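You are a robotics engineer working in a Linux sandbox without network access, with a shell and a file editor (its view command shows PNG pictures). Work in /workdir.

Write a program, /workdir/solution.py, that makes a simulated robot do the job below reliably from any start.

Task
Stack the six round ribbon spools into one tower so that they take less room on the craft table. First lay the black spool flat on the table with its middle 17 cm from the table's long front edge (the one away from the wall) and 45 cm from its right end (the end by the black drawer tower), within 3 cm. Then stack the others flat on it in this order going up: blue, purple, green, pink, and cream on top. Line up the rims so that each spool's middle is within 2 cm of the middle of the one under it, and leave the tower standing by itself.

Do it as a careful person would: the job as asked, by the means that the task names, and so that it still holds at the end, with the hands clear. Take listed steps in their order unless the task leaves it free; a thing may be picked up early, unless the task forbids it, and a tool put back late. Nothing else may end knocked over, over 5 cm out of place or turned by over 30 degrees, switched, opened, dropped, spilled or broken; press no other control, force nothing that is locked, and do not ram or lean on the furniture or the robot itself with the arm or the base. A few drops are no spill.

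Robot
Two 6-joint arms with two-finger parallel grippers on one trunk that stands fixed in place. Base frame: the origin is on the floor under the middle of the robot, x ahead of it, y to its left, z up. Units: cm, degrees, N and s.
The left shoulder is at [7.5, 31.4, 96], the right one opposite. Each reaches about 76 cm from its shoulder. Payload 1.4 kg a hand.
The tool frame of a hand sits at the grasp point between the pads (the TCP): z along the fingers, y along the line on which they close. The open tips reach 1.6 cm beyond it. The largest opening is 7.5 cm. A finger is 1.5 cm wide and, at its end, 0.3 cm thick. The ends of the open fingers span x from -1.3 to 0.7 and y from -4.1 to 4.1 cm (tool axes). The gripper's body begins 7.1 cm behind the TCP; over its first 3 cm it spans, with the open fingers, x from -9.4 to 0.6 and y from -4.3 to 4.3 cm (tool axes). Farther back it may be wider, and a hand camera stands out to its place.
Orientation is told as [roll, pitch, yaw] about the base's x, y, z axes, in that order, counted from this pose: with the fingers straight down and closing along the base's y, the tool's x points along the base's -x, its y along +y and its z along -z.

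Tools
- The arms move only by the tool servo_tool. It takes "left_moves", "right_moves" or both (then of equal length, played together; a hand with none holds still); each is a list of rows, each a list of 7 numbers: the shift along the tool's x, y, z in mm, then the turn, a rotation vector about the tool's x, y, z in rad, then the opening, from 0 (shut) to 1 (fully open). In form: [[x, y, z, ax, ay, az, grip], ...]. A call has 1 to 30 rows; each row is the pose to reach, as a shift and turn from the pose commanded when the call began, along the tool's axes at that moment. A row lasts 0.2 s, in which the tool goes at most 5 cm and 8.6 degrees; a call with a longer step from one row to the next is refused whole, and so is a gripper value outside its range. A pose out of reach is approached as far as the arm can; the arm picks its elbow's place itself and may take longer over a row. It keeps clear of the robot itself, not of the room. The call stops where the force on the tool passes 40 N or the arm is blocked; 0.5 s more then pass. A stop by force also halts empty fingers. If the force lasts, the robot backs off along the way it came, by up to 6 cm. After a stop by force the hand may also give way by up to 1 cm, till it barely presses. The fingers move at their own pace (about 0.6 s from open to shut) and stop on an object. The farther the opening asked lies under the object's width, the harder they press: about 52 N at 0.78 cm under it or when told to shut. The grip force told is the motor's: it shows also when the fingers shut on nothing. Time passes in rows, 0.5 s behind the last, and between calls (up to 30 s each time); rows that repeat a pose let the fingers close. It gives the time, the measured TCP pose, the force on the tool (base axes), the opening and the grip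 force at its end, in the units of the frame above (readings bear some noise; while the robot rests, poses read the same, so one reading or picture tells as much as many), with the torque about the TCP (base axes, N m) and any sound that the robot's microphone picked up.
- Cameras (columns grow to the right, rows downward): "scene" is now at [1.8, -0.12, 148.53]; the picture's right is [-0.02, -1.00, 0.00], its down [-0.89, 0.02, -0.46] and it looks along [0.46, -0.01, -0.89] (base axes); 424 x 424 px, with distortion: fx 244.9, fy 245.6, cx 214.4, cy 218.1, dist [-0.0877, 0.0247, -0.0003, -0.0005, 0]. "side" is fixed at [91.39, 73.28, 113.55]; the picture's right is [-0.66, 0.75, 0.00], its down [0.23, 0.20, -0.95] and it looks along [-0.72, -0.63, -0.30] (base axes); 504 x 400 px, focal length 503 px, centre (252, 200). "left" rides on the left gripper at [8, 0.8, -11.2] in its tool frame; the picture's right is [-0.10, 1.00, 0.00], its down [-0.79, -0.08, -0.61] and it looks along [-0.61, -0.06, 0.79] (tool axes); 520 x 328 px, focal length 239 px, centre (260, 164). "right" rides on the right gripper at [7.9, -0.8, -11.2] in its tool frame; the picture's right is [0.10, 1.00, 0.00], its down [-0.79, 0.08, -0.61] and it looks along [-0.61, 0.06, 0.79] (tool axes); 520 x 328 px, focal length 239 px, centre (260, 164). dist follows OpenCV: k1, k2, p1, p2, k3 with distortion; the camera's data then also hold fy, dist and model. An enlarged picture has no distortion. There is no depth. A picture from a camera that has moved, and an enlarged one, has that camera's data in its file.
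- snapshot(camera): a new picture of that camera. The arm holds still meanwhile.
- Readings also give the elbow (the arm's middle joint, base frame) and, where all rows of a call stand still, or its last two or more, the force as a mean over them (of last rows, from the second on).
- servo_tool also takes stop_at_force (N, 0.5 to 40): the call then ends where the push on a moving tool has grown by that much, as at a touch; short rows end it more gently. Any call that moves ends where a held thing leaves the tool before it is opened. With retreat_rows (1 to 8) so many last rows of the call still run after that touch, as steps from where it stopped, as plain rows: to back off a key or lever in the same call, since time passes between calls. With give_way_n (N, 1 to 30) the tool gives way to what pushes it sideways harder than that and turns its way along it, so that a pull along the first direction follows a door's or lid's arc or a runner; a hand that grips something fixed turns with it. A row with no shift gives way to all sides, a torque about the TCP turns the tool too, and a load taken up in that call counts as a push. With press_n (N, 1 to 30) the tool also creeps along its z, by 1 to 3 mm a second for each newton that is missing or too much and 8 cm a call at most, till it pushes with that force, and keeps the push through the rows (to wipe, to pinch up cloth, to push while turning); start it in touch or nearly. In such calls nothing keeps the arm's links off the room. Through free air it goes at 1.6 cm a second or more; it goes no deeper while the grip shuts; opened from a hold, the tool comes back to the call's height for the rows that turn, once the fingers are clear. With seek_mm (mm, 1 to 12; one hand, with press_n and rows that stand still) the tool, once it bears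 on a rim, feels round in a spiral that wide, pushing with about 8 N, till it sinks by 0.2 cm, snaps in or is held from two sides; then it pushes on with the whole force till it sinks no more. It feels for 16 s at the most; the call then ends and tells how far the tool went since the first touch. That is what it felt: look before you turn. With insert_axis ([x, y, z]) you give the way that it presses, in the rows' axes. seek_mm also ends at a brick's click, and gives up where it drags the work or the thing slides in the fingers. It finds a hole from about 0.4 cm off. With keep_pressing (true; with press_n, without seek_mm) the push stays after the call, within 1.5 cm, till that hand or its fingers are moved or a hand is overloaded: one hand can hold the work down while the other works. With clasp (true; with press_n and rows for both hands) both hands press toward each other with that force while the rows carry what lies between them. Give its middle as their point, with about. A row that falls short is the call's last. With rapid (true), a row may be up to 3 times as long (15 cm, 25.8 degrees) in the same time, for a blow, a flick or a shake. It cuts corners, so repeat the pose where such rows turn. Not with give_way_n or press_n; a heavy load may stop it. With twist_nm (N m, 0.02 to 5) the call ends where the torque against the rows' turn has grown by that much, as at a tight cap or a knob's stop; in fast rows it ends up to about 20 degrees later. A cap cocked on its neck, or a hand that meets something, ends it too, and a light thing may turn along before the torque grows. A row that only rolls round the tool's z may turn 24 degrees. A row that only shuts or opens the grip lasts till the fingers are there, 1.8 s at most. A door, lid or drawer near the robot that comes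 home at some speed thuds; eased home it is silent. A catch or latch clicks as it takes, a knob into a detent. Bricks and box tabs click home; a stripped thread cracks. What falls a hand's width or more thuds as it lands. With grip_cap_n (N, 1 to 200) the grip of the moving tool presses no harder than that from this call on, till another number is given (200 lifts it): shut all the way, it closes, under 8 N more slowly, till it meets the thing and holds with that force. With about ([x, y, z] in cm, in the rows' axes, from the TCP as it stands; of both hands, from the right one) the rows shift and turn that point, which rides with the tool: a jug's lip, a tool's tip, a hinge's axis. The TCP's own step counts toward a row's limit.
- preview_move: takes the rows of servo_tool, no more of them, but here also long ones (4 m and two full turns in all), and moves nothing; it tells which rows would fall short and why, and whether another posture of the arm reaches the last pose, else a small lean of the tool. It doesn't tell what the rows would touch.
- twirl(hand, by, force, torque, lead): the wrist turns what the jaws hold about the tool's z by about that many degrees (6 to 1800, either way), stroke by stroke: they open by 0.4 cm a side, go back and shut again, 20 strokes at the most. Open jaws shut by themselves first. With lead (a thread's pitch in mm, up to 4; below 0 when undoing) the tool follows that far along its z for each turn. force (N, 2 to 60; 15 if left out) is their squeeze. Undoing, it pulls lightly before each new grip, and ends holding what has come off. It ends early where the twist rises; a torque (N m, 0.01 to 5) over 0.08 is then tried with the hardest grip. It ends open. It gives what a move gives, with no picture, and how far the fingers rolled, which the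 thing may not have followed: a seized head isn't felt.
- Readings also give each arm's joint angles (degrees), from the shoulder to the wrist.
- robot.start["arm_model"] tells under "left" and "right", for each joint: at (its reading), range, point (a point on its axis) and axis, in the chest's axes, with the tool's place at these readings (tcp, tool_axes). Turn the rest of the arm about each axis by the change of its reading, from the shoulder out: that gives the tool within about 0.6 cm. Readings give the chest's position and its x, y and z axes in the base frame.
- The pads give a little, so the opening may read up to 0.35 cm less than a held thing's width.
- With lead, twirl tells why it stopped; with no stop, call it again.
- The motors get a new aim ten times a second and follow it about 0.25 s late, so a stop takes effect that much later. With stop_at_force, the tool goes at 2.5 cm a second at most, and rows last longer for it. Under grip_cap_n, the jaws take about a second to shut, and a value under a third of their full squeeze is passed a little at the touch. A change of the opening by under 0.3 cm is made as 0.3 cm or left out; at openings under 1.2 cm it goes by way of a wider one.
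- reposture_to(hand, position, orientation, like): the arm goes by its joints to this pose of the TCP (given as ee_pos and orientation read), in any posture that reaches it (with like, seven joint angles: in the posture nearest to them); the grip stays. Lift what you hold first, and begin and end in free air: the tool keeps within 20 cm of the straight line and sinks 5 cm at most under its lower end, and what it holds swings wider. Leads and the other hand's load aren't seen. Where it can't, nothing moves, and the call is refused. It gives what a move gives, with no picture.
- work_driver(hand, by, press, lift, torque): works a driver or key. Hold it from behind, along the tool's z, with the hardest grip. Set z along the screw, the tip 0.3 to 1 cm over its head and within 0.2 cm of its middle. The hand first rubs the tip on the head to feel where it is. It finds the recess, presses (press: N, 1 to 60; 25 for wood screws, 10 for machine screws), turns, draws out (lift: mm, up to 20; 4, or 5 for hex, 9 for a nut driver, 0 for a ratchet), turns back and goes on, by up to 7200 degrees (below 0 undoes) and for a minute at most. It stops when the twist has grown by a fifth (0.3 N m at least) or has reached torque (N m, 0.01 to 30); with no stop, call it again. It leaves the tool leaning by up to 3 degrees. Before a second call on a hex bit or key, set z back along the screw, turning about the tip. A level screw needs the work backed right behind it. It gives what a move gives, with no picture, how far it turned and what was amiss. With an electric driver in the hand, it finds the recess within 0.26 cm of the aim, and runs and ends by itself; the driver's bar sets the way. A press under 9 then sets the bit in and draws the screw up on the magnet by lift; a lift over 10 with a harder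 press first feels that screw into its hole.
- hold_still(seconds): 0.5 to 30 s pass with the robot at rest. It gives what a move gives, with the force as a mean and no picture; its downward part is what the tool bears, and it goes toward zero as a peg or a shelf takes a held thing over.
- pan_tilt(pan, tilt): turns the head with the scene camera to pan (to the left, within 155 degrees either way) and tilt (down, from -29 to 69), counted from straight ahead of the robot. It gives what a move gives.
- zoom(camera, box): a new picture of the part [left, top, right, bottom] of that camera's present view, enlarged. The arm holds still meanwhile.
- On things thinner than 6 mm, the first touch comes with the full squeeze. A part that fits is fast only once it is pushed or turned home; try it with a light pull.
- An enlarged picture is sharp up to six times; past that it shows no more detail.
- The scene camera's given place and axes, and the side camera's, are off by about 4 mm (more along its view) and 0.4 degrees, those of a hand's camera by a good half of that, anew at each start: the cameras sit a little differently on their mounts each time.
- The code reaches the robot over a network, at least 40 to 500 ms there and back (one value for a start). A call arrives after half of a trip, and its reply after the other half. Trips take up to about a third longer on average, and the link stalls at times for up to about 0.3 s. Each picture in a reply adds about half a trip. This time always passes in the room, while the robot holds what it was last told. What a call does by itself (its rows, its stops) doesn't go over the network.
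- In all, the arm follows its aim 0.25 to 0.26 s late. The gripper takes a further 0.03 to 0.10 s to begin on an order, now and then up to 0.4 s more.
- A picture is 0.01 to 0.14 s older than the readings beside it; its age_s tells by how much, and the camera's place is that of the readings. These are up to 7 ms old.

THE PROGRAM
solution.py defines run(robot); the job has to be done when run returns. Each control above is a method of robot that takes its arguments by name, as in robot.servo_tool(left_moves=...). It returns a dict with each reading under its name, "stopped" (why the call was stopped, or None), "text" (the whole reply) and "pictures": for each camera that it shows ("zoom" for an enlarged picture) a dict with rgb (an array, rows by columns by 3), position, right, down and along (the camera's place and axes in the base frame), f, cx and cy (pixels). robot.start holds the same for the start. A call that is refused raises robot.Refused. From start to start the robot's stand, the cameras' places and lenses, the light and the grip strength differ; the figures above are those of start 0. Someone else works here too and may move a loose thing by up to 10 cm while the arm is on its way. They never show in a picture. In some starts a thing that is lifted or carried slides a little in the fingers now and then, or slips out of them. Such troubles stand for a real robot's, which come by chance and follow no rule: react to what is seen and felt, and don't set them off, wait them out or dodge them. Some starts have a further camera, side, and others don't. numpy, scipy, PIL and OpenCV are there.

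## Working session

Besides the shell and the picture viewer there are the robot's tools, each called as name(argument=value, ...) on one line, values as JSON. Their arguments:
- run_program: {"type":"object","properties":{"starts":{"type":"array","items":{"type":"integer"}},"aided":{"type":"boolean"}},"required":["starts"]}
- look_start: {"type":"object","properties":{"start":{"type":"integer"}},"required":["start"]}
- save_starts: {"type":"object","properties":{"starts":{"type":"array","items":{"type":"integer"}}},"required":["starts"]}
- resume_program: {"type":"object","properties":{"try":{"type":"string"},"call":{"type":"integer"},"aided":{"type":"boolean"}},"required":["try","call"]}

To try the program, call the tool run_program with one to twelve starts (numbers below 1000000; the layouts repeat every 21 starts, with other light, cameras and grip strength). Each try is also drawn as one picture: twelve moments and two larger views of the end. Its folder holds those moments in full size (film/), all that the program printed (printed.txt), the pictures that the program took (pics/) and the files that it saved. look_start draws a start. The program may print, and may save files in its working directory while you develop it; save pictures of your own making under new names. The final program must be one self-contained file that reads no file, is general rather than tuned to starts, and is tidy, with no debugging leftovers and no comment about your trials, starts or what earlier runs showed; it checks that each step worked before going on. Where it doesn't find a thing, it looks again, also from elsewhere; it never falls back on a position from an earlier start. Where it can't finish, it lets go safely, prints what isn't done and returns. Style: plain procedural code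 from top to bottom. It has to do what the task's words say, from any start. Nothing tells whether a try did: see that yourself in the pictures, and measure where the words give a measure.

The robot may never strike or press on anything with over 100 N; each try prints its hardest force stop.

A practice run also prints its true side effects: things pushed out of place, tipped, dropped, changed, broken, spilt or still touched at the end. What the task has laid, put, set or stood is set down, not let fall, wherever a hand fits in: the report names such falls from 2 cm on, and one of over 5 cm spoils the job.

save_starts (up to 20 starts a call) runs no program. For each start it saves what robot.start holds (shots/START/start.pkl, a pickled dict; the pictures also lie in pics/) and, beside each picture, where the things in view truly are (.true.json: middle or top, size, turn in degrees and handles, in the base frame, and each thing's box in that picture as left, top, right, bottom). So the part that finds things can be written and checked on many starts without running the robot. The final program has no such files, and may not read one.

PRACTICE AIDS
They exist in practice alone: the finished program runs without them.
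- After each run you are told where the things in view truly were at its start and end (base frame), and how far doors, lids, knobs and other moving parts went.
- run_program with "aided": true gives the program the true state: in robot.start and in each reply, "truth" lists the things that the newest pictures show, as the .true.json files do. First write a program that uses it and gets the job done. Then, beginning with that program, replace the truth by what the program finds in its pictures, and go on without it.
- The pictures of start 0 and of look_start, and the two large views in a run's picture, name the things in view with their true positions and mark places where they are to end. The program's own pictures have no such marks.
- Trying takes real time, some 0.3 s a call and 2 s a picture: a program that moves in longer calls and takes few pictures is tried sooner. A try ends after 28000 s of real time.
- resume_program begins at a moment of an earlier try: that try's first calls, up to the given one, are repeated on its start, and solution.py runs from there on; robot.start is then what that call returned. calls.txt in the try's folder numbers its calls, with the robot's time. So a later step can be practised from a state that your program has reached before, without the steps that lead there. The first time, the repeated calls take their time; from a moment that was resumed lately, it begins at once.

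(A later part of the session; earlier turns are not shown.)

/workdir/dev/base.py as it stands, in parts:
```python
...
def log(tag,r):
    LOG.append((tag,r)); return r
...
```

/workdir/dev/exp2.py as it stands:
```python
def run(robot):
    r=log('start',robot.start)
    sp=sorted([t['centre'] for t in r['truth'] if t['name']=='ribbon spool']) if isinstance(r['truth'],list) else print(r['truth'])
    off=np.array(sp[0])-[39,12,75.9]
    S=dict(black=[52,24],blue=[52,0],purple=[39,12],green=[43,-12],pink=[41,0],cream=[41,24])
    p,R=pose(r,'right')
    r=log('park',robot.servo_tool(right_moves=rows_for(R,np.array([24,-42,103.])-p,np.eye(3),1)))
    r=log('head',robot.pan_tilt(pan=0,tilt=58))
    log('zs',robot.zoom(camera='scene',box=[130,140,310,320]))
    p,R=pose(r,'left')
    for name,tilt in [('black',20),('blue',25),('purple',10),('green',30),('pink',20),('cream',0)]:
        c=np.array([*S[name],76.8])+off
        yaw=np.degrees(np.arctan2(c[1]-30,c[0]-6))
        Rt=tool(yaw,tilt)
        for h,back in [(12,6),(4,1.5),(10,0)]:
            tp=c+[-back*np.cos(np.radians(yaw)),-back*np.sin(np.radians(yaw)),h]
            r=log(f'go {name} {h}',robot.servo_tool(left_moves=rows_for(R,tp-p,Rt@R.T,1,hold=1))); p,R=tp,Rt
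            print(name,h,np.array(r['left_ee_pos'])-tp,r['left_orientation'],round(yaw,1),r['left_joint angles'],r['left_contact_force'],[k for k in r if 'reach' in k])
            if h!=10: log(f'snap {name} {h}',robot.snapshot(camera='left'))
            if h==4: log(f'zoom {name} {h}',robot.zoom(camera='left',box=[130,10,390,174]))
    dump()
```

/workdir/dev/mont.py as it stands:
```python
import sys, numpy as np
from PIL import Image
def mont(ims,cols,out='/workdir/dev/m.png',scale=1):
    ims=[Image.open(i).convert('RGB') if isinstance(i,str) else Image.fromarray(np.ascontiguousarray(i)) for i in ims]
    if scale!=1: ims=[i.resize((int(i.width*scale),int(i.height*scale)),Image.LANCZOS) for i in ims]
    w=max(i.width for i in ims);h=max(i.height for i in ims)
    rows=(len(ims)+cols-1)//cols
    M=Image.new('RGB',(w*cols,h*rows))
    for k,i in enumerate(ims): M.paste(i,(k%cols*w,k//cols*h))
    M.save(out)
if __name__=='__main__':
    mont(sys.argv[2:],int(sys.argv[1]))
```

run_program(starts=[0,1,2], aided=true)

```text
start 0: the program ran to its end; ended at 41 s after 39 calls; force stops 0; side effects: none; picture: runs/004_start0/film.png
truly, at the start (base frame, cm): ribbon spool middle [52.0, 24.0, 75.9], turned -90.0 degrees; craft table front strip top [46.5, 55.0, 75.0], turned -90.0 degrees; ribbon spool middle [52.0, 0.0, 75.9], turned -90.0 degrees; ribbon spool middle [39.0, 12.0, 75.9], turned -90.0 degrees; ribbon spool middle [43.0, -12.0, 75.9], turned -90.0 degrees; ribbon spool middle [41.0, 0.0, 75.9], turned -90.0 degrees; ribbon spool middle [41.0, 24.0, 75.9], turned -90.0 degrees
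truly, at the end (base frame, cm): ribbon spool middle [52.0, 24.0, 75.9], turned -90.0 degrees; ribbon spool middle [52.0, 0.0, 75.9], turned -90.0 degrees; ribbon spool middle [39.0, 12.0, 75.9], turned -90.0 degrees; ribbon spool middle [43.0, -12.0, 75.9], turned -90.0 degrees; ribbon spool middle [41.0, 0.0, 75.9], turned -90.0 degrees; ribbon spool middle [41.0, 24.0, 75.9], turned -90.0 degrees; paper glue bottle middle [68.0, 10.0, 80.6], turned 80.0 degrees; bone folder middle [64.5, -3.3, 75.2], turned 82.0 degrees; tacky glue bottle middle [77.0, 12.0, 81.5], turned 85.0 degrees; small pale pink paper rose middle [76.6, 34.9, 75.9], turned 89.0 degrees; small pale pink paper rose middle [77.8, 37.8, 75.9], turned -120.0 degrees; small pale pink paper rose middle [80.0, 33.8, 75.9], turned 96.0 degrees; small pale pink paper rose middle [79.7, 38.8, 76.4], turned 119.0 degrees; medium pale pink paper rose middle [81.0, 36.6, 76.0], turned -117.0 degrees
black 12 [-0.26  0.07  0.05] [-0.2, -19.9, -7.4] -7.4 [7.3, 22.3, 0.0, 98.8, 39.0, 89.7, -0.1] [-3.3, 1.3, 0.5] []
black 4 [-0.27  0.01  0.15] [-0.2, -19.9, -7.4] -7.4 [7.4, 38.0, 0.0, 93.6, 28.6, 89.7, 0.0] [-3.8, -0.1, 1.2] []
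black 10 [-0.24  0.06 -0.87] [-0.2, -19.0, -7.4] -7.4 [7.3, 37.8, 0.0, 81.5, 41.7, 89.7, -0.1] [0.7, -0.4, -1.5] []
blue 12 [ 0.02 -0.06  0.4 ] [-0.3, -25.3, -32.8] -33.1 [33.1, 36.8, 0.0, 76.9, 41.0, 89.8, 0.3] [-1.1, 1.0, 1.0] []
blue 4 [-0.1   0.09  0.39] [-0.3, -24.8, -32.6] -33.1 [33.0, 52.7, 0.0, 67.4, 35.1, 89.9, 0.4] [-5.3, 2.9, 1.0] []
blue 10 [ 0.04 -0.07  0.63] [-0.3, -25.6, -32.7] -33.1 [33.0, 54.0, 0.0, 51.0, 49.4, 89.8, 0.3] [-6.3, 4.3, -1.1] []
purple 12 [ 0.15 -0.03  0.03] [0.0, -9.9, -28.6] -28.6 [28.5, 13.5, 0.0, 109.8, 46.8, 90.0, -0.1] [2.8, -2.6, -0.3] []
purple 4 [-0.29  0.11  0.25] [0.0, -9.9, -28.6] -28.6 [28.7, 28.9, 0.0, 107.6, 33.6, 90.0, 0.1] [-4.3, 2.4, 0.8] []
purple 10 [-0.11  0.12 -0.65] [0.0, -9.2, -28.6] -28.6 [28.5, 27.8, 0.0, 96.3, 46.7, 89.9, -0.1] [-1.9, -0.8, -4.1] []
green 12 [-0.15  0.43  0.26] [-0.2, -29.8, -48.1] -48.6 [48.4, 34.3, 0.0, 82.6, 33.4, 89.9, 0.3] [-2.1, 4.6, 0.1] []
green 4 [-0.05  0.16  0.3 ] [-0.2, -29.7, -48.2] -48.6 [48.5, 50.9, 0.0, 72.6, 26.8, 90.0, 0.3] [-3.6, 4.0, 1.0] []
green 10 [0.16 0.04 0.61] [-0.2, -30.7, -48.2] -48.6 [48.4, 50.9, 0.0, 58.3, 40.2, 89.9, 0.1] [-4.7, 5.7, -0.6] []
pink 12 [ 0.14 -0.13 -0.2 ] [0.1, -19.9, -40.6] -40.6 [40.6, 22.8, 0.0, 98.7, 38.7, 90.1, 0.0] [-3.2, 1.3, -1.8] []
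pink 4 [-0.14  0.2   0.36] [0.1, -20.0, -40.6] -40.6 [40.6, 37.2, 0.0, 94.4, 28.4, 90.1, 0.0] [-5.1, 3.0, 0.8] []
pink 10 [-0.11  0.25 -0.81] [0.1, -19.1, -40.6] -40.6 [40.5, 37.1, 0.0, 82.6, 41.3, 90.1, -0.1] [-0.2, 0.0, -3.1] []
cream 12 [ 0.01 -0.17  0.04] [-0.2, 0.1, -9.5] -9.7 [9.9, 18.0, 0.0, 104.9, 57.2, 89.8, 0.4] [3.2, -1.5, -0.2] []
cream 4 [-0.27 -0.2   0.44] [-0.2, -0.1, -9.5] -9.7 [10.0, 33.2, 0.0, 101.1, 45.6, 89.8, 0.4] [-5.0, 0.6, 0.2] []
cream 10 [-0.28 -0.15 -0.55] [-0.2, 0.9, -9.6] -9.7 [9.9, 32.3, 0.0, 90.1, 58.4, 89.8, 0.3] [-2.0, 0.8, -2.3] []

start 1: the program ran to its end; ended at 38 s after 39 calls; force stops 0; side effects: none; picture: runs/004_start1/film.png
truly, at the start (base frame, cm): ribbon spool middle [47.0, 19.0, 75.9], turned -90.0 degrees; craft table front strip top [41.5, 50.0, 75.0], turned -90.0 degrees; ribbon spool middle [47.0, -5.0, 75.9], turned -90.0 degrees; ribbon spool middle [34.0, 7.0, 75.9], turned -90.0 degrees; ribbon spool middle [38.0, -17.0, 75.9], turned -90.0 degrees; ribbon spool middle [36.0, -5.0, 75.9], turned -90.0 degrees; ribbon spool middle [36.0, 19.0, 75.9], turned -90.0 degrees; rose picture panel middle [65.1, 60.0, 75.3], turned -165.0 degrees; bone folder middle [59.5, -8.3, 75.2], turned 82.0 degrees; card sheet middle [70.9, 56.1, 75.2], its own corners [[56.7, 66.8, 75.2], [57.2, 44.8, 75.2], [85.2, 45.4, 75.2], [84.7, 67.4, 75.2]], 100% lying open; paper glue bottle middle [63.0, 5.0, 80.6], turned 80.0 degrees; pencil middle [57.5, -27.0, 75.4], turned -87.0 degrees
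truly, at the end (base frame, cm): ribbon spool middle [47.0, 19.0, 75.9], turned -90.0 degrees; craft table front strip top [41.5, 50.0, 75.0], turned -90.0 degrees; ribbon spool middle [47.0, -5.0, 75.9], turned -90.0 degrees; ribbon spool middle [34.0, 7.0, 75.9], turned -90.0 degrees; ribbon spool middle [38.0, -17.0, 75.9], turned -90.0 degrees; ribbon spool middle [36.0, -5.0, 75.9], turned -90.0 degrees; ribbon spool middle [36.0, 19.0, 75.9], turned -90.0 degrees; gold stud middle [65.1, 22.1, 75.4], turned -90.0 degrees; paper glue bottle middle [63.0, 5.0, 80.6], turned 80.0 degrees; bone folder middle [59.5, -8.3, 75.2], turned 82.0 degrees; ivory paper rosebud middle [70.6, 32.4, 75.7], turned -12.0 degrees; tacky glue bottle middle [72.0, 7.0, 81.5], turned 85.0 degrees; small pale pink paper rose middle [71.6, 29.9, 75.9], turned 89.0 degrees; small pale pink paper rose middle [72.8, 32.8, 75.9], turned -120.0 degrees; pale pink paper rosebud middle [73.9, 30.8, 75.8], turned 155.0 degrees; small pale pink paper rose middle [75.0, 28.8, 75.9], turned 96.0 degrees
black 12 [-0.31  0.09  0.06] [0.0, -19.7, -15.2] -15.0 [15.0, 14.2, 0.0, 109.6, 36.6, 89.9, -0.1] [-4.5, 1.0, -0.9] []
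black 4 [-0.32  0.14  0.15] [0.0, -19.7, -15.1] -15.0 [15.0, 30.6, 0.0, 106.0, 23.8, 89.9, -0.1] [-2.0, -0.4, 0.6] []
black 10 [-0.28  0.07 -0.76] [0.0, -19.1, -15.1] -15.0 [15.0, 29.1, 0.0, 95.2, 36.6, 89.9, -0.1] [0.4, -0.2, -2.0] []
blue 12 [-0.01  0.12  0.41] [-0.2, -25.4, -40.0] -40.5 [40.3, 34.1, 0.0, 81.2, 39.4, 90.0, 0.3] [-8.7, 7.1, -1.7] []
blue 4 [-0.16  0.21  0.37] [-0.1, -24.6, -40.1] -40.5 [40.4, 50.1, 0.0, 72.4, 32.9, 90.0, 0.3] [-4.3, 3.8, 1.0] []
blue 10 [0.07 0.04 0.47] [-0.1, -25.5, -40.2] -40.5 [40.4, 50.6, 0.0, 57.4, 46.4, 90.0, 0.2] [-5.6, 4.7, 0.7] []
purple 12 [ 0.09 -0.21 -0.13] [-0.1, -9.9, -39.2] -39.4 [39.5, 10.9, 0.0, 113.3, 45.8, 89.9, 0.3] [3.1, -3.0, 0.5] []
purple 4 [-0.26  0.09  0.17] [-0.1, -9.8, -39.2] -39.4 [39.5, 26.7, 0.0, 111.3, 32.2, 89.9, 0.3] [-5.1, 3.5, 1.8] []
purple 10 [-0.22  0.1  -0.63] [-0.1, -9.2, -39.2] -39.4 [39.4, 24.9, 0.0, 100.7, 45.2, 89.9, 0.2] [0.7, -1.4, -1.7] []
green 12 [-0.08  0.34  0.21] [-0.2, -29.8, -55.2] -55.8 [55.6, 36.6, 0.0, 78.9, 34.7, 90.1, 0.4] [-2.5, 4.0, 0.9] []
green 4 [-0.08  0.25  0.38] [-0.1, -29.9, -55.2] -55.8 [55.7, 52.6, 0.0, 69.3, 28.2, 90.1, 0.4] [-2.6, 4.7, 1.3] []
green 10 [0.13 0.03 0.55] [-0.1, -30.7, -55.3] -55.8 [55.6, 53.6, 0.0, 53.4, 42.3, 90.0, 0.3] [-8.6, 11.3, -2.6] []
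pink 12 [ 0.06 -0.25 -0.33] [-0.1, -20.0, -49.2] -49.4 [49.5, 22.9, 0.0, 98.8, 38.3, 90.0, 0.3] [2.7, -3.1, 0.6] []
pink 4 [-0.37  0.2   0.25] [-0.1, -19.8, -49.2] -49.4 [49.6, 37.2, 0.0, 94.6, 28.4, 90.0, 0.3] [-3.3, 2.4, 1.2] []
pink 10 [-0.21  0.11 -0.77] [-0.1, -19.2, -49.3] -49.4 [49.5, 37.0, 0.0, 82.7, 41.2, 90.0, 0.2] [-0.3, 0.0, -2.1] []
cream 12 [ 0.21 -0.13 -0.12] [-0.3, 0.1, -19.8] -20.1 [20.0, 11.2, 0.0, 113.9, 55.0, 89.7, 0.2] [3.6, -2.1, -0.4] []
cream 4 [-0.25  0.05  0.24] [-0.3, 0.1, -19.9] -20.1 [20.0, 27.0, 0.0, 111.8, 41.4, 89.7, 0.2] [-4.2, 1.4, 0.9] []
cream 10 [-0.29  0.08 -0.47] [-0.3, 0.8, -19.9] -20.1 [20.0, 24.8, 0.0, 101.4, 54.5, 89.7, 0.1] [-0.9, -0.1, -1.9] []

start 2: the program ran to its end; ended at 47 s after 39 calls; force stops 0; side effects: none; picture: runs/004_start2/film.png
truly, at the start (base frame, cm): ribbon spool middle [52.0, 19.0, 75.9], turned -90.0 degrees; craft table front strip top [46.5, 50.0, 75.0], turned -90.0 degrees; ribbon spool middle [52.0, -5.0, 75.9], turned -90.0 degrees; ribbon spool middle [39.0, 7.0, 75.9], turned -90.0 degrees; ribbon spool middle [43.0, -17.0, 75.9], turned -90.0 degrees; ribbon spool middle [41.0, -5.0, 75.9], turned -90.0 degrees; ribbon spool middle [41.0, 19.0, 75.9], turned -90.0 degrees; bone folder middle [64.5, -8.3, 75.2], turned 82.0 degrees; pencil middle [62.5, -27.0, 75.4], turned -87.0 degrees
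truly, at the end (base frame, cm): ribbon spool middle [52.0, 19.0, 75.9], turned -90.0 degrees; ribbon spool middle [52.0, -5.0, 75.9], turned -90.0 degrees; ribbon spool middle [39.0, 7.0, 75.9], turned -90.0 degrees; ribbon spool middle [43.0, -17.0, 75.9], turned -90.0 degrees; ribbon spool middle [41.0, -5.0, 75.9], turned -90.0 degrees; ribbon spool middle [41.0, 19.0, 75.9], turned -90.0 degrees; paper glue bottle middle [68.0, 5.0, 80.6], turned 80.0 degrees; bone folder middle [64.5, -8.3, 75.2], turned 82.0 degrees; tacky glue bottle middle [77.0, 7.0, 81.5], turned 85.0 degrees; small pale pink paper rose middle [76.6, 29.9, 75.9], turned 89.0 degrees; small pale pink paper rose middle [80.0, 28.8, 75.9], turned 96.0 degrees; small pale pink paper rose middle [79.7, 33.8, 76.4], turned 119.0 degrees; medium pale pink paper rose middle [81.0, 31.6, 76.0], turned -117.0 degrees
black 12 [-0.29  0.12  0.17] [-0.2, -19.8, -13.6] -13.4 [13.3, 24.1, 0.0, 95.9, 40.2, 89.7, -0.2] [-5.4, 1.5, -0.9] []
black 4 [-0.31  0.09  0.37] [-0.2, -19.8, -13.5] -13.4 [13.3, 39.5, 0.0, 90.3, 30.3, 89.7, -0.2] [-6.2, 1.9, 0.5] []
black 10 [-0.14  0.04 -0.65] [-0.2, -19.5, -13.5] -13.4 [13.4, 39.6, 0.0, 78.1, 42.9, 89.7, -0.1] [-0.2, 0.9, -1.4] []
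blue 12 [-0.24  0.15  0.45] [0.0, -25.5, -37.1] -37.3 [37.3, 43.2, 0.0, 66.0, 45.3, 90.1, 0.2] [-4.6, 4.3, -1.0] []
blue 4 [-0.43  0.25  0.54] [-0.1, -24.7, -37.0] -37.3 [37.3, 60.1, 0.0, 53.2, 42.0, 90.1, 0.2] [-6.3, 4.8, 0.8] []
blue 10 [-0.59  0.34 -1.36] [0.0, -23.0, -37.1] -37.3 [37.4, 72.0, 0.0, 20.0, 65.0, 90.1, 0.2] [4.8, -3.8, -1.1] []
purple 12 [-0.85  0.33 -1.04] [0.0, -8.0, -35.2] -34.9 [35.3, 19.2, 0.0, 104.9, 47.9, 90.0, 0.1] [-0.5, 0.1, -3.8] []
purple 4 [-0.3   0.02  0.35] [0.0, -9.9, -35.0] -34.9 [35.1, 33.8, 0.0, 99.3, 37.1, 90.1, 0.1] [-4.1, 2.1, 1.4] []
purple 10 [-0.21  0.1  -0.59] [0.0, -9.2, -34.9] -34.9 [35.0, 33.0, 0.0, 88.0, 49.7, 90.0, 0.0] [1.5, -1.1, -1.9] []
green 12 [-0.11  0.18  0.4 ] [-0.3, -29.8, -51.2] -51.8 [51.7, 44.2, 0.0, 65.7, 40.3, 89.9, 0.5] [0.5, -1.5, 0.5] []
green 4 [-0.14  0.09  0.47] [-0.3, -29.6, -51.3] -51.8 [51.8, 61.7, 0.0, 51.6, 37.1, 90.0, 0.5] [-3.0, 4.1, 0.1] []
green 10 [-0.21  0.39 -0.68] [-0.2, -28.4, -51.3] -51.8 [51.7, 72.5, 0.0, 18.8, 60.2, 89.9, 0.3] [1.8, -2.6, 1.2] []
pink 12 [-0.56  0.33 -1.3 ] [0.0, -18.5, -45.0] -45.0 [45.2, 30.1, 0.0, 90.1, 41.3, 90.1, 0.3] [0.6, 0.0, -3.1] []
pink 4 [-0.4   0.12  0.08] [0.0, -19.8, -44.9] -45.0 [45.2, 44.3, 0.0, 82.7, 33.3, 90.1, 0.3] [-2.9, 3.2, 0.9] []
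pink 10 [-0.05 -0.12 -0.09] [0.0, -20.2, -44.9] -45.0 [45.2, 44.4, 0.0, 68.6, 46.7, 90.1, 0.3] [-3.7, 2.5, -1.0] []
cream 12 [ 0.16 -0.15 -0.26] [-0.1, 0.2, -17.5] -17.4 [17.6, 21.0, 0.0, 101.4, 57.8, 89.9, 0.1] [3.2, -1.0, -1.2] []
cream 4 [-0.25 -0.07  0.27] [-0.1, 0.1, -17.5] -17.4 [17.6, 35.7, 0.0, 97.4, 47.0, 89.9, 0.1] [-3.9, 0.9, 1.6] []
cream 10 [-0.26 -0.03 -0.59] [-0.1, 0.8, -17.4] -17.4 [17.6, 34.8, 0.0, 86.2, 59.7, 89.9, 0.1] [0.7, -0.8, -1.1] []
```

```bash
cd /workdir; python3 - <<'E'
import pickle,sys
sys.path.insert(0,'dev')
from mont import mont
L=pickle.load(open('runs/004_start0/log.pkl','rb'))
ims=[list(r['pictures'].values())[0]['rgb'] for t,r in L if t.startswith(('snap','zoom'))]
mont(ims[:9]+ims[15:],3)
E
```

```text
(no output)
```

View /workdir/dev/m.png

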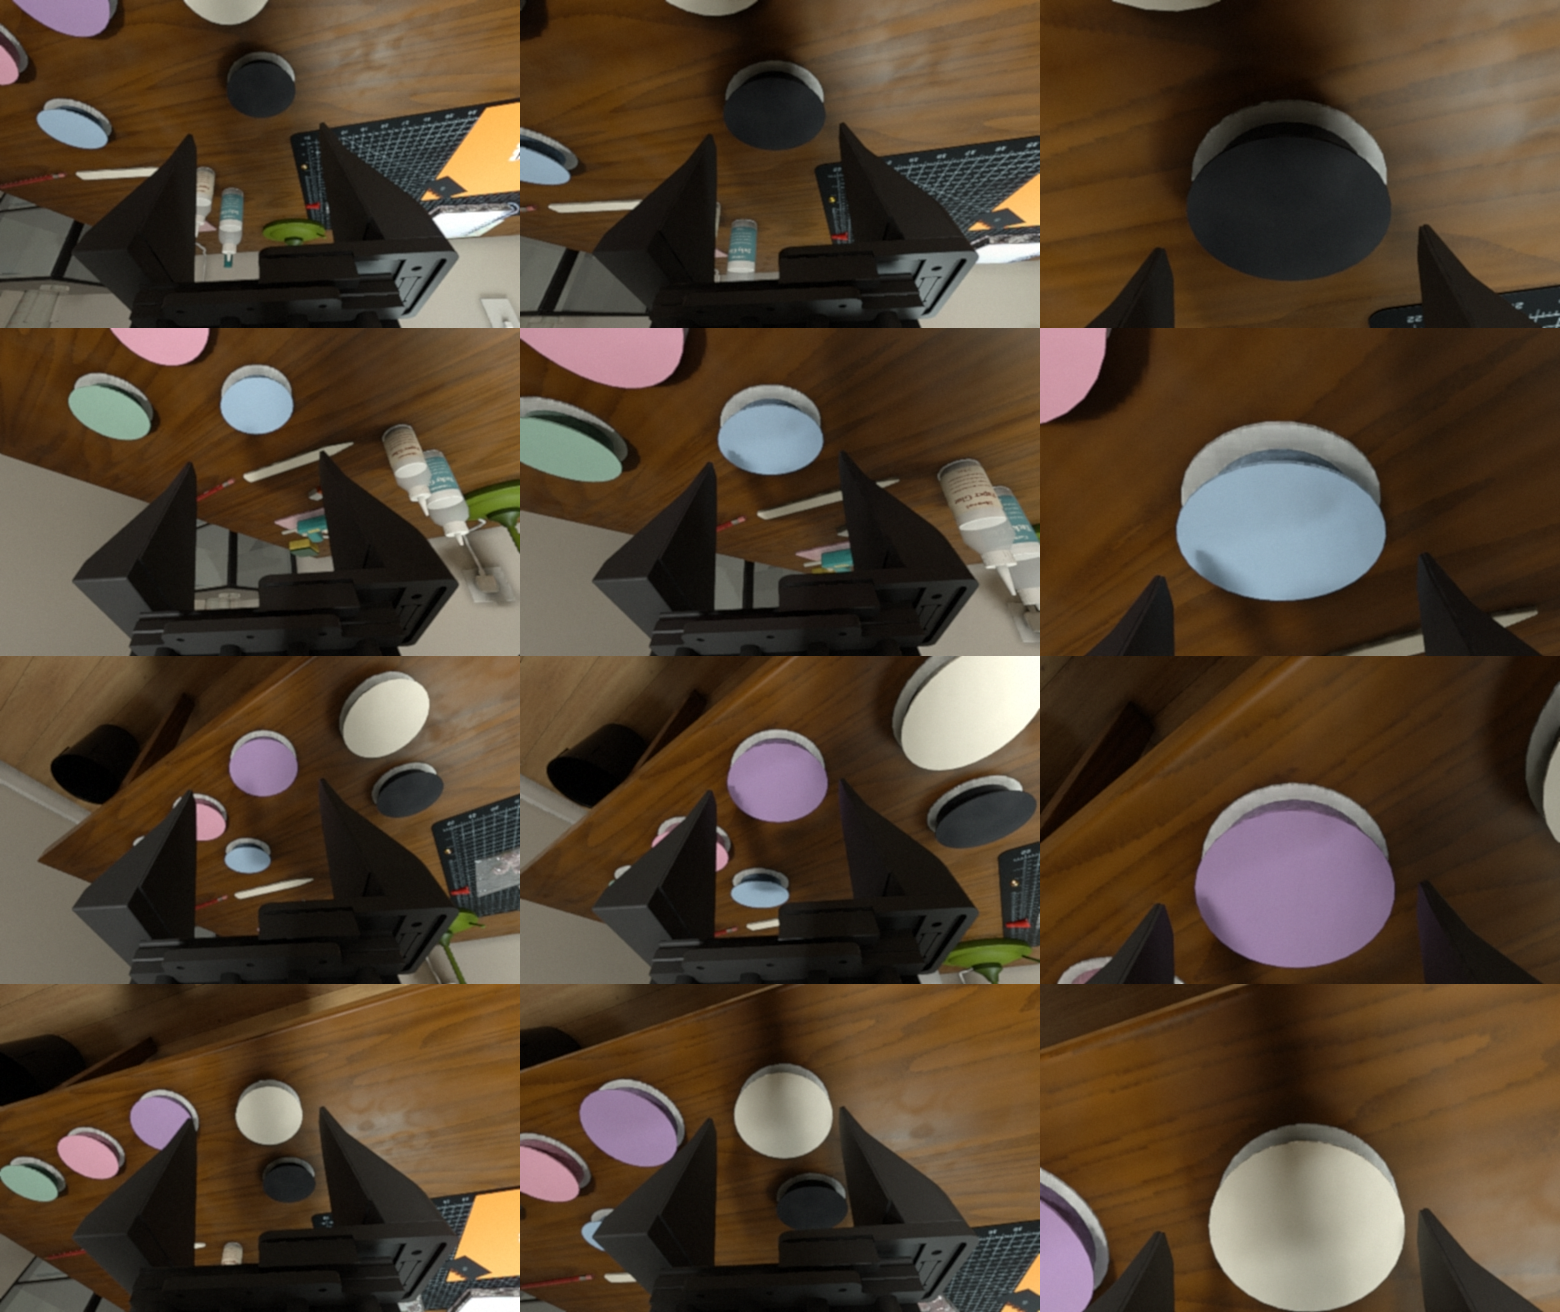

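```bash
cd /workdir; cat > dev/an1.py <<'E'
import pickle,sys,numpy as np,cv2
from scipy.ndimage import map_coordinates, gaussian_filter
from scipy.optimize import least_squares
from scipy.spatial.transform import Rotation as Rot
np.set_printoptions(precision=2, suppress=True, linewidth=200)
def axes(p): return np.array([p['right'],p['down'],p['along']])
def proj(p,X):
    c=(np.atleast_2d(X)-p['position'])@axes(p).T
    return np.c_[c[:,0]/c[:,2]*p['f']+p['cx'],c[:,1]/c[:,2]*p['f']+p['cy']]
def back(p,uv,z):
    uv=np.atleast_2d(uv)
    d=np.c_[(uv[:,0]-p['cx'])/p['f'],(uv[:,1]-p['cy'])/p['f'],np.ones(len(uv))]@axes(p)
    return p['position']+d*((z-p['position'][2])/d[:,2])[:,None]
S=dict(black=[52,24],blue=[52,0],purple=[39,12],green=[43,-12],pink=[41,0],cream=[41,24])
OFF={0:[0,0],1:[-5,-5],2:[0,-5]}
def contour(p,c,rmax=5):
    im=gaussian_filter(p['rgb'].astype(float),(.6,.6,0))
    a=np.linspace(0,2*np.pi,90,endpoint=False); r=np.arange(1.0,rmax,.02)
    X=c+np.stack([np.outer(np.cos(a),r),np.outer(np.sin(a),r),np.zeros((len(a),len(r)))],-1)
    uv=proj(p,X.reshape(-1,3))
    v=np.stack([map_coordinates(im[...,k],[uv[:,1]-.5,uv[:,0]-.5],order=1,mode='nearest') for k in range(3)],-1).reshape(len(a),len(r),3)
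    g=np.linalg.norm(np.gradient(v,axis=1),axis=2)
    out=[]
    for i in range(len(a)):
        j=np.argmax(g[i]>0.45*g[i].max())
        while j+1<len(r) and g[i,j+1]>=g[i,j]: j+=1
        out.append(X[i,j])
    return np.array(out)
if __name__=='__main__':
  for s in (0,1,2):
    L=dict(pickle.load(open(f'runs/004_start{s}/log.pkl','rb')))
    p=L['zs']['pictures']['zoom']
    for n,xy in S.items():
        c=np.array([*(np.array(xy)+OFF[s]),76.8])
        P=contour(p,c)
        def res(q):
            d=P[:,:2]-q[:2]; an=np.arctan2(d[:,1],d[:,0])
            return np.hypot(*d.T)-q[2]-q[3]*np.cos(2*an)-q[4]*np.sin(2*an)
        f=least_squares(res,[*c[:2],3.5,0,0],loss='cauchy',f_scale=.05)
        print(s,n,f.x[:2]-c[:2],f.x[2:],np.median(abs(f.fun)))
E
python3 dev/an1.py
```

```text
0 black [ 0.11 -0.51] [3.68 0.03 0.07] 0.03282296262716425
0 blue [ 0.23 -0.58] [ 3.65 -0.01 -0.03] 0.036653275635808016
0 purple [ 0.11 -0.47] [ 3.65  0.01 -0.02] 0.028316266402755877
0 green [-0.28 -0.55] [ 3.92  0.2  -0.13] 0.029602489010015123
0 pink [ 0.13 -0.57] [ 3.65 -0.01 -0.03] 0.031477724575465986
0 cream [ 0.15 -0.39] [3.63 0.01 0.  ] 0.020269023642299842
1 black [-0.31  0.35] [3.62 0.01 0.07] 0.027561238511492364
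1 blue [-0.8   0.53] [ 3.88  0.21 -0.05] 0.036106108414042375
1 purple [-0.53  0.37] [3.8  0.16 0.07] 0.03589054968839685
1 green [-0.68  0.71] [ 3.82  0.11 -0.16] 0.03229143611179645
1 pink [-0.24  0.48] [ 3.59 -0.03  0.  ] 0.04340601849775361
1 cream [-0.16  0.45] [ 3.6  -0.02 -0.  ] 0.02772480837461937
2 black [1.03 0.37] [3.68 0.11 0.09] 0.051137709030994
2 blue [0.33 0.37] [ 3.96  0.29 -0.08] 0.05928702379811353
2 purple [0.74 0.48] [ 3.73  0.09 -0.03] 0.07409618344271605
2 green [0.2  0.52] [ 3.91  0.19 -0.17] 0.03651081364989579
2 pink [0.38 0.45] [ 3.89  0.22 -0.05] 0.03810656042902255
2 cream [1.06 0.55] [ 3.64  0.01 -0.02] 0.03386712600222745
```

```bash
cd /workdir; cat > dev/an2.py <<'E'
from an1 import *
from mont import mont
REF=dict(black=[-.03,.03],blue=[-.19,.14],purple=[.22,.28],green=[-.22,-.15],pink=[.34,.12],cream=[.02,-.17])
def seg(p,n,c):
    im=gaussian_filter(p['rgb'].astype(float),(.8,.8,0))+4
    ch=np.stack([np.log(im[...,0]/im[...,1]),np.log(im[...,2]/im[...,1])],-1)
    u=proj(p,c)[0]
    if not(0<u[0]<520 and 0<u[1]<328): return None
    d=np.linalg.norm(ch-REF[n],axis=-1)
    lum=im.mean(-1)
    m=(d<.17)&((lum>70) if n!='black' else (lum<70)&(lum>18))
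    g=np.hypot(*np.gradient(np.log(lum+20)))
    m&=g<.03
    k,lab,st,cen=cv2.connectedComponentsWithStats(m.astype(np.uint8),connectivity=4)
    best=None
    for i in range(1,k):
        if st[i,4]>300 and np.linalg.norm(cen[i]-u)<45 and (best is None or st[i,4]>st[best,4]): best=i
    if best is None: return None
    return cv2.findContours((lab==best).astype(np.uint8),cv2.RETR_EXTERNAL,cv2.CHAIN_APPROX_NONE)[0][0][:,0].astype(float)+.5
def moved(p,q):
    Rq=Rot.from_rotvec(np.radians(q[3:6])).as_matrix()
    return dict(p,position=p['position']+q[:3],right=Rq@p['right'],down=Rq@p['down'],along=Rq@p['along'])
def edges(p,im,c,w):
    a=np.linspace(0,2*np.pi,120,endpoint=False)
    u=proj(p,c+3.6*np.c_[np.cos(a),np.sin(a),0*a]); t=np.roll(u,-1,0)-np.roll(u,1,0); n=np.c_[t[:,1],-t[:,0]]; n/=np.linalg.norm(n,axis=1)[:,None]
    s=np.arange(-w,w+.01,.25); uv=u[:,None]+n[:,None]*s[None,:,None]
    v=np.stack([map_coordinates(im[...,k],[uv[...,1]-.5,uv[...,0]-.5],order=1,mode='nearest') for k in range(3)],-1)
    g=np.linalg.norm(np.gradient(v,axis=1),axis=2); j=g.argmax(1)
    ok=(j>0)&(j<len(s)-1)&(u[:,0]>4)&(u[:,0]<516)&(u[:,1]>4)&(u[:,1]<324)&(g.max(1)>1)
    return uv[np.arange(len(a)),j][ok]
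if __name__=='__main__':
  out=[]
  for s in (0,1,2):
    L=pickle.load(open(f'runs/004_start{s}/log.pkl','rb'))
    for i,(t,r) in enumerate(L):
        if not t.startswith('snap'): continue
        p=r['pictures']['left']; go=L[i-1][1]
        C={n:np.array([*(np.array(xy)+OFF[s]),76.8]) for n,xy in S.items()}
        pts={n:seg(p,n,C[n]) for n in S}; pts={n:v for n,v in pts.items() if v is not None}
        def res(q,R=3.6):
            pp=moved(p,q)
            return np.concatenate([(np.linalg.norm(back(pp,v,76.8)-C[n],axis=1)-R)*240/np.linalg.norm(C[n]-pp['position']) for n,v in pts.items()]+[q*.1])
        q=np.zeros(6)
        for fs in (10,3,1): q=least_squares(lambda q:res(q,3.45),q,loss='cauchy',f_scale=fs).x
        im=gaussian_filter(p['rgb'].astype(float),(.6,.6,0))
        for w in (4,3,2):
            pts={n:edges(moved(p,q),im,C[n],w) for n in pts}
            f=least_squares(res,q,loss='cauchy',f_scale=.4); q=f.x
        tcp=np.array(go['left_ee_pos']); Rq=Rot.from_rotvec(np.radians(q[3:6])).as_matrix()
        dt=p['position']+q[:3]+Rq@(tcp-p['position'])-tcp
        Y=Rot.from_euler('z',-go['left_orientation'][2],degrees=True).as_matrix()
        print(s,t.ljust(15),len(pts),'dTCP(rad,lat,up)',Y@dt,'rot',Y@q[3:],'res %.2f'%np.median(abs(f.fun)))
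E
PYTHONPATH=dev python3 dev/an2.py
```

```text
Traceback (most recent call last):
  File "/workdir/dev/an2.py", line 1, in <module>
    from an1 import *
  File "/workdir/dev/an1.py", line 1, in <module>
    import pickle,sys,numpy as np,cv2
ModuleNotFoundError: No module named 'cv2'
```

```bash
cd /workdir; python3 dev/an2.py
```

```text
0 snap black 12   2 dTCP(rad,lat,up) [0.51 0.28 0.32] rot [-0.83  2.1  -0.53] res 0.31
0 snap black 4    2 dTCP(rad,lat,up) [ 0.42  0.53 -0.1 ] rot [-1.41  1.34 -1.07] res 0.28
0 snap blue 12    2 dTCP(rad,lat,up) [ 0.47  0.46 -0.33] rot [-0.35  2.09 -0.79] res 0.23
0 snap blue 4     2 dTCP(rad,lat,up) [ 0.3   0.66 -0.49] rot [-0.58  2.14 -1.16] res 0.29
0 snap purple 12  5 dTCP(rad,lat,up) [ 0.37  0.22 -0.44] rot [-1.05  0.66 -1.03] res 0.36
0 snap purple 4   4 dTCP(rad,lat,up) [ 0.27  0.41 -0.41] rot [-1.1   0.62 -1.1 ] res 0.34
0 snap green 12   2 dTCP(rad,lat,up) [ 0.5   0.79 -0.62] rot [-0.51  2.32 -1.26] res 0.25
0 snap green 4    2 dTCP(rad,lat,up) [ 0.22  0.92 -0.78] rot [-0.21  2.08 -0.96] res 0.28
0 snap pink 12    3 dTCP(rad,lat,up) [ 0.36  0.35 -0.67] rot [-0.68  0.88 -1.28] res 0.36
0 snap pink 4     3 dTCP(rad,lat,up) [ 0.28  0.55 -0.61] rot [-0.64  0.97 -1.33] res 0.33
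0 snap cream 12   5 dTCP(rad,lat,up) [ 0.45  0.15 -0.42] rot [-1.81  0.09 -0.71] res 0.33
0 snap cream 4    4 dTCP(rad,lat,up) [ 0.38  0.27 -0.35] rot [-1.8   0.04 -0.71] res 0.35
1 snap black 12   3 dTCP(rad,lat,up) [-0.3   0.13 -0.41] rot [0.86 1.35 0.51] res 0.17
1 snap black 4    2 dTCP(rad,lat,up) [-0.31  0.13 -0.33] rot [0.74 1.87 0.49] res 0.25
1 snap blue 12    3 dTCP(rad,lat,up) [-0.45  0.36 -0.69] rot [1.21 1.69 0.6 ] res 0.19
1 snap blue 4     3 dTCP(rad,lat,up) [-0.48  0.43 -0.7 ] rot [1.22 1.76 0.52] res 0.19
1 snap purple 12  5 dTCP(rad,lat,up) [-0.47  0.35 -0.36] rot [1.43 1.52 0.14] res 0.18
1 snap purple 4   4 dTCP(rad,lat,up) [-0.51  0.37 -0.34] rot [1.45 1.43 0.17] res 0.21
1 snap green 12   2 dTCP(rad,lat,up) [-0.51  0.65 -0.88] rot [1.18 2.32 0.62] res 0.19
1 snap green 4    1 dTCP(rad,lat,up) [-0.54  0.66 -0.93] rot [1.38 2.82 0.11] res 0.28
1 snap pink 12    3 dTCP(rad,lat,up) [-0.52  0.44 -0.68] rot [1.31 1.8  0.35] res 0.26
1 snap pink 4     3 dTCP(rad,lat,up) [-0.6   0.43 -0.65] rot [1.38 1.81 0.29] res 0.26
1 snap cream 12   5 dTCP(rad,lat,up) [-0.29  0.1  -0.21] rot [1.21 0.98 0.09] res 0.25
1 snap cream 4    4 dTCP(rad,lat,up) [-0.32  0.14 -0.11] rot [1.2  1.05 0.11] res 0.22
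2 snap black 12   3 dTCP(rad,lat,up) [-0.42 -0.23  0.6 ] rot [-0.23 -2.04  4.53] res 0.22
2 snap black 4    2 dTCP(rad,lat,up) [-0.47 -0.28  0.7 ] rot [-0.42 -1.18  4.67] res 0.31
2 snap blue 12    2 dTCP(rad,lat,up) [-0.16 -0.74  0.64] rot [-0.38 -0.9   4.89] res 0.23
2 snap blue 4     2 dTCP(rad,lat,up) [-0.4  -0.71  0.52] rot [-0.36 -0.94  4.8 ] res 0.29
2 snap purple 12  5 dTCP(rad,lat,up) [-0.26 -0.66  0.34] rot [ 1.03 -2.1   4.27] res 0.29
2 snap purple 4   4 dTCP(rad,lat,up) [-0.3  -0.63  0.38] rot [ 0.87 -2.13  4.31] res 0.28
2 snap green 12   2 dTCP(rad,lat,up) [-0.09 -0.7   0.57] rot [-1.06 -0.75  4.43] res 0.22
2 snap green 4    1 dTCP(rad,lat,up) [-0.28 -0.62  0.38] rot [-1.09 -0.95 -0.12] res 0.27
2 snap pink 12    3 dTCP(rad,lat,up) [-0.35 -0.8   0.31] rot [ 0.08 -1.72  4.24] res 0.32
2 snap pink 4     3 dTCP(rad,lat,up) [-0.29 -0.83  0.41] rot [ 0.13 -1.86  4.36] res 0.37
2 snap cream 12   5 dTCP(rad,lat,up) [-0.22 -0.29  0.31] rot [ 1.4  -2.38  4.29] res 0.28
2 snap cream 4    5 dTCP(rad,lat,up) [-0.28 -0.31  0.33] rot [ 1.41 -2.27  4.29] res 0.32
```

```bash
cd /workdir; cat > dev/an3.py <<'E'
from an1 import *
from mont import mont
R0=np.diag([-1.,1,-1])
def pose(r,h):
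    return np.array(r[h+'_ee_pos'],float), Rot.from_euler('xyz',r[h+'_orientation'],degrees=True).as_matrix()@R0
if __name__=='__main__':
  for h in ('left','right'):
    P=[];A=[];ims=[]
    for s in range(40):
        d=pickle.load(open(f'shots/{s}/start.pkl','rb')); p=d['pictures'][h]
        t,R=pose(d,h); P.append(R.T@(p['position']-t)); A.append(axes(p)@R); ims.append(p['rgb'])
    print(h,np.mean(P,0).round(3).tolist(),np.std(P,0).round(3).tolist(),np.mean(A,0).round(4).tolist(),np.std(A,0).max())
  L=pickle.load(open('runs/004_start1/log.pkl','rb'))
  z=[r['pictures']['zoom']['rgb'] for t,r in L if t.startswith('zoom')]
  print([(r['pictures']['zoom']['f'],r['pictures']['zoom']['cx'],r['pictures']['zoom']['cy']) for t,r in L if t.startswith('zoom')][0])
  ims=[]
  for s in range(6):
    for h in ('left','right'):
        d=pickle.load(open(f'shots/{s}/start.pkl','rb')); p=d['pictures'][h]
        ims.append((255*(p['rgb'][110:200,160:360]/255)**.6).astype(np.uint8))
  mont(ims,3,scale=2.5)
E
python3 dev/an3.py
```

```text
left [7.949, 0.773, -11.201] [0.019, 0.022, 0.016] [[-0.0975, 0.9952, -0.0001], [-0.787, -0.0772, -0.6121], [-0.6092, -0.0596, 0.7908]] 0.0011473208209498223
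right [7.943, -0.785, -11.309] [0.038, 0.043, 0.021] [[0.0974, 0.9952, -0.0001], [-0.787, 0.077, -0.6121], [-0.6092, 0.0597, 0.7908]] 0.0009920306170999366
(478.7, 260.0, 308.0)
```

View /workdir/dev/m.png

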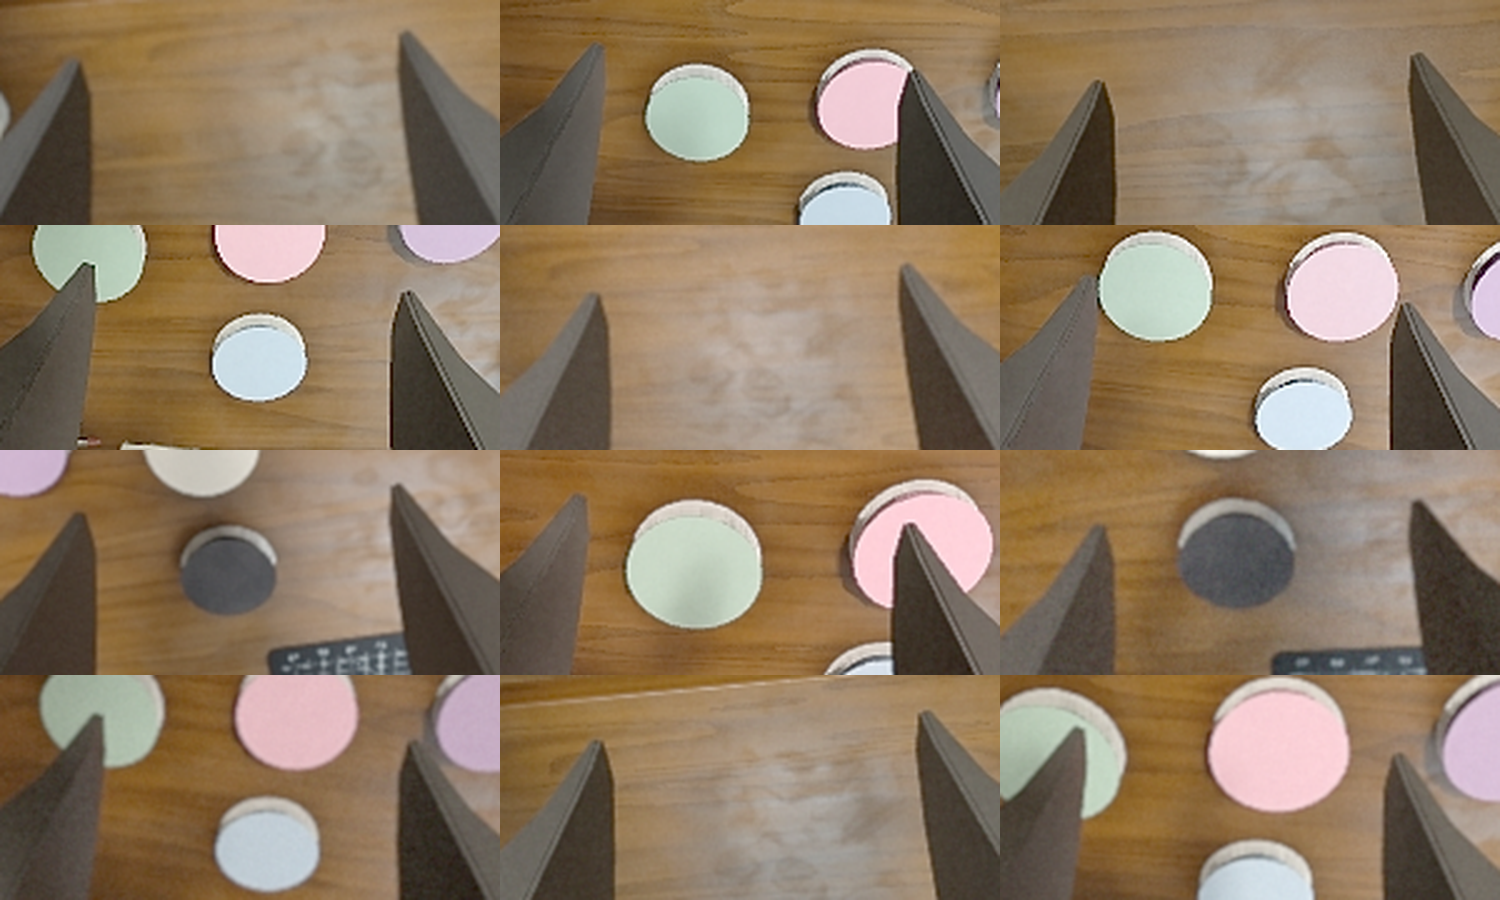

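```bash
cd /workdir; cat > dev/an4.py <<'E'
from an3 import *
L=pickle.load(open('runs/004_start1/log.pkl','rb'))
ims=np.array([r['pictures']['left']['rgb'] for t,r in L if t.startswith('snap')]).astype(float)
red=(ims[...,0]-ims[...,2]).max(0); 
m=np.mean(ims,0)
big=cv2.resize((255*(m/255)**.6).astype(np.uint8),None,fx=3,fy=3,interpolation=cv2.INTER_CUBIC)
for x in range(0,520,20):
    cv2.line(big,(x*3,0),(x*3,984),(0,255,0) if x%100==0 else (90,120,90),1); cv2.putText(big,str(x),(x*3+2,312),0,.4,(255,255,0))
for y in range(0,328,20):
    cv2.line(big,(0,y*3),(1560,y*3),(0,255,0) if y%100==0 else (90,120,90),1); cv2.putText(big,str(y),(152,y*3-2),0,.4,(255,255,0))
mont([big[300:,150:1450]],1)
E
python3 dev/an4.py
```

```text
(no output)
```

View /workdir/dev/m.png

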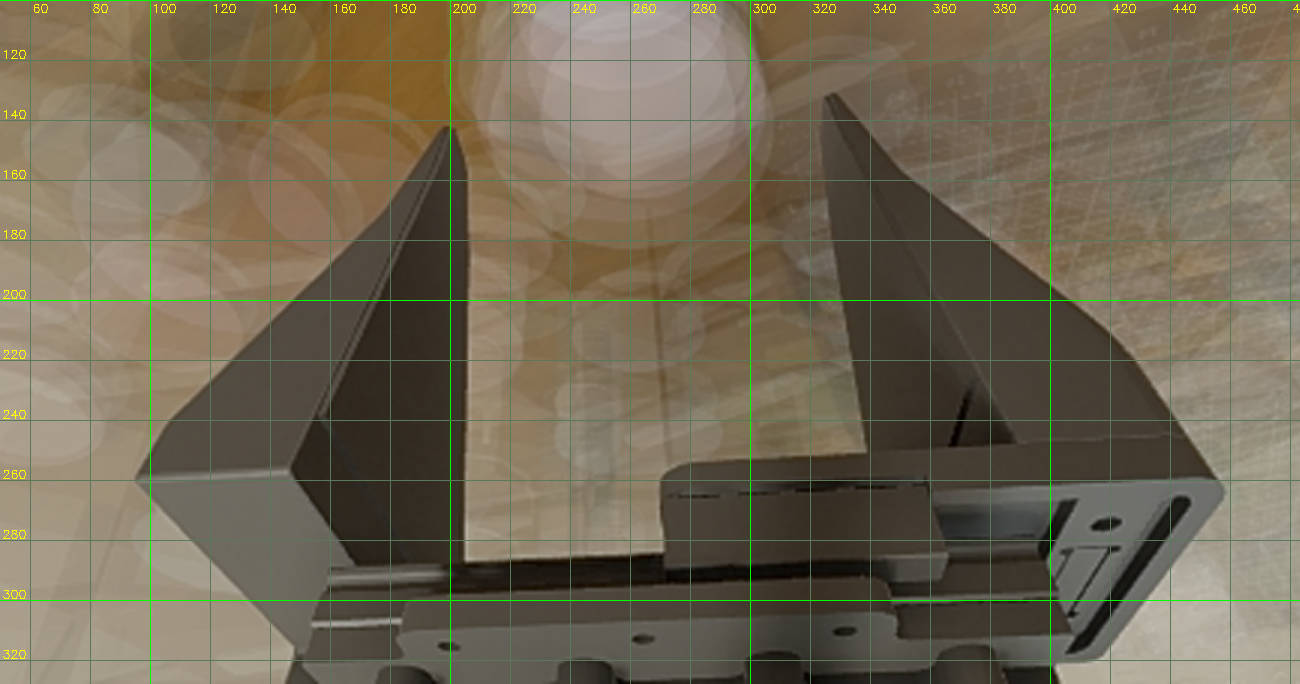

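```bash
cd /workdir; cat > dev/an5.py <<'E'
from an3 import *
def toolcam(d,h,p=None):
    p=p or d['pictures'][h]; t,R=pose(d,h)
    return dict(p,position=R.T@(p['position']-t),right=R.T@p['right'],down=R.T@p['down'],along=R.T@p['along'])
def backp(p,uv,ax,val):
    uv=np.atleast_2d(uv).astype(float)
    d=np.c_[(uv[:,0]-p['cx'])/p['f'],(uv[:,1]-p['cy'])/p['f'],np.ones(len(uv))]@axes(p)
    return p['position']+d*((val-p['position'][ax])/d[:,ax])[:,None]
D=[pickle.load(open(f'shots/{s}/start.pkl','rb')) for s in range(40)]
# initial outline (finger at +y), from outer base via tip to inner base
c=toolcam(D[0],'left')
W=3.745
init=np.array([[.5,W+1.35,-1.6],[.5,W+.75,-.2],[.3,W+.3,1.5],[.0,W+.15,1.6],[-.3,W,1.6],[-.9,W,.9],[-2.0,W,-1.0]])
print(proj(c,init),proj(c,init*[1,-1,1]))
c1=toolcam(D[1],'left')
for sh in ([0,0],):
    print('inner+',backp(c1,np.array([[324,132],[323,137],[324,150],[328,180],[338,250]])-[3,4],1,W))
    print('inner-',backp(c1,np.array([[201.5,142],[203,146],[205.5,157],[206,180],[205,286]])-[3,4],1,-W))
    print('outer+',backp(c1,np.array([[329,131],[340,144],[352,158],[380,180],[420,211],[458,262]])-[3,4],0,.5))
    print('outer-',backp(c1,np.array([[198,142],[188,156],[177,171],[150,197],[106,240],[95,260]])-[3,4],0,.5))
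E
python3 dev/an5.py
```

```text
[[361.23 156.64]
 [341.35 142.35]
 [325.89 130.54]
 [322.73 134.17]
 [320.   138.5 ]
 [321.7  152.77]
 [327.21 186.92]] [[161.7  171.91]
 [180.02 155.3 ]
 [195.15 141.45]
 [199.02 144.39]
 [202.48 148.1 ]
 [202.69 162.07]
 [201.17 195.72]]
inner+ [[ 0.45  3.75  1.68]
 [-0.01  3.75  1.86]
 [-0.65  3.75  1.36]
 [-1.81  3.75 -0.18]
 [-4.1   3.75 -3.48]]
inner- [[ 0.65 -3.75  1.36]
 [ 0.33 -3.75  1.41]
 [-0.42 -3.75  1.28]
 [-1.41 -3.75  0.19]
 [-4.99 -3.75 -4.68]]
outer+ [[ 0.5   4.04  1.66]
 [ 0.5   4.31  0.13]
 [ 0.5   4.57 -1.25]
 [ 0.5   5.28 -3.05]
 [ 0.5   6.05 -4.96]
 [ 0.5   6.13 -7.08]]
outer- [[ 0.5  -4.07  1.66]
 [ 0.5  -4.33  0.16]
 [ 0.5  -4.58 -1.21]
 [ 0.5  -5.34 -3.09]
 [ 0.5  -6.25 -5.42]
 [ 0.5  -6.2  -6.29]]
```

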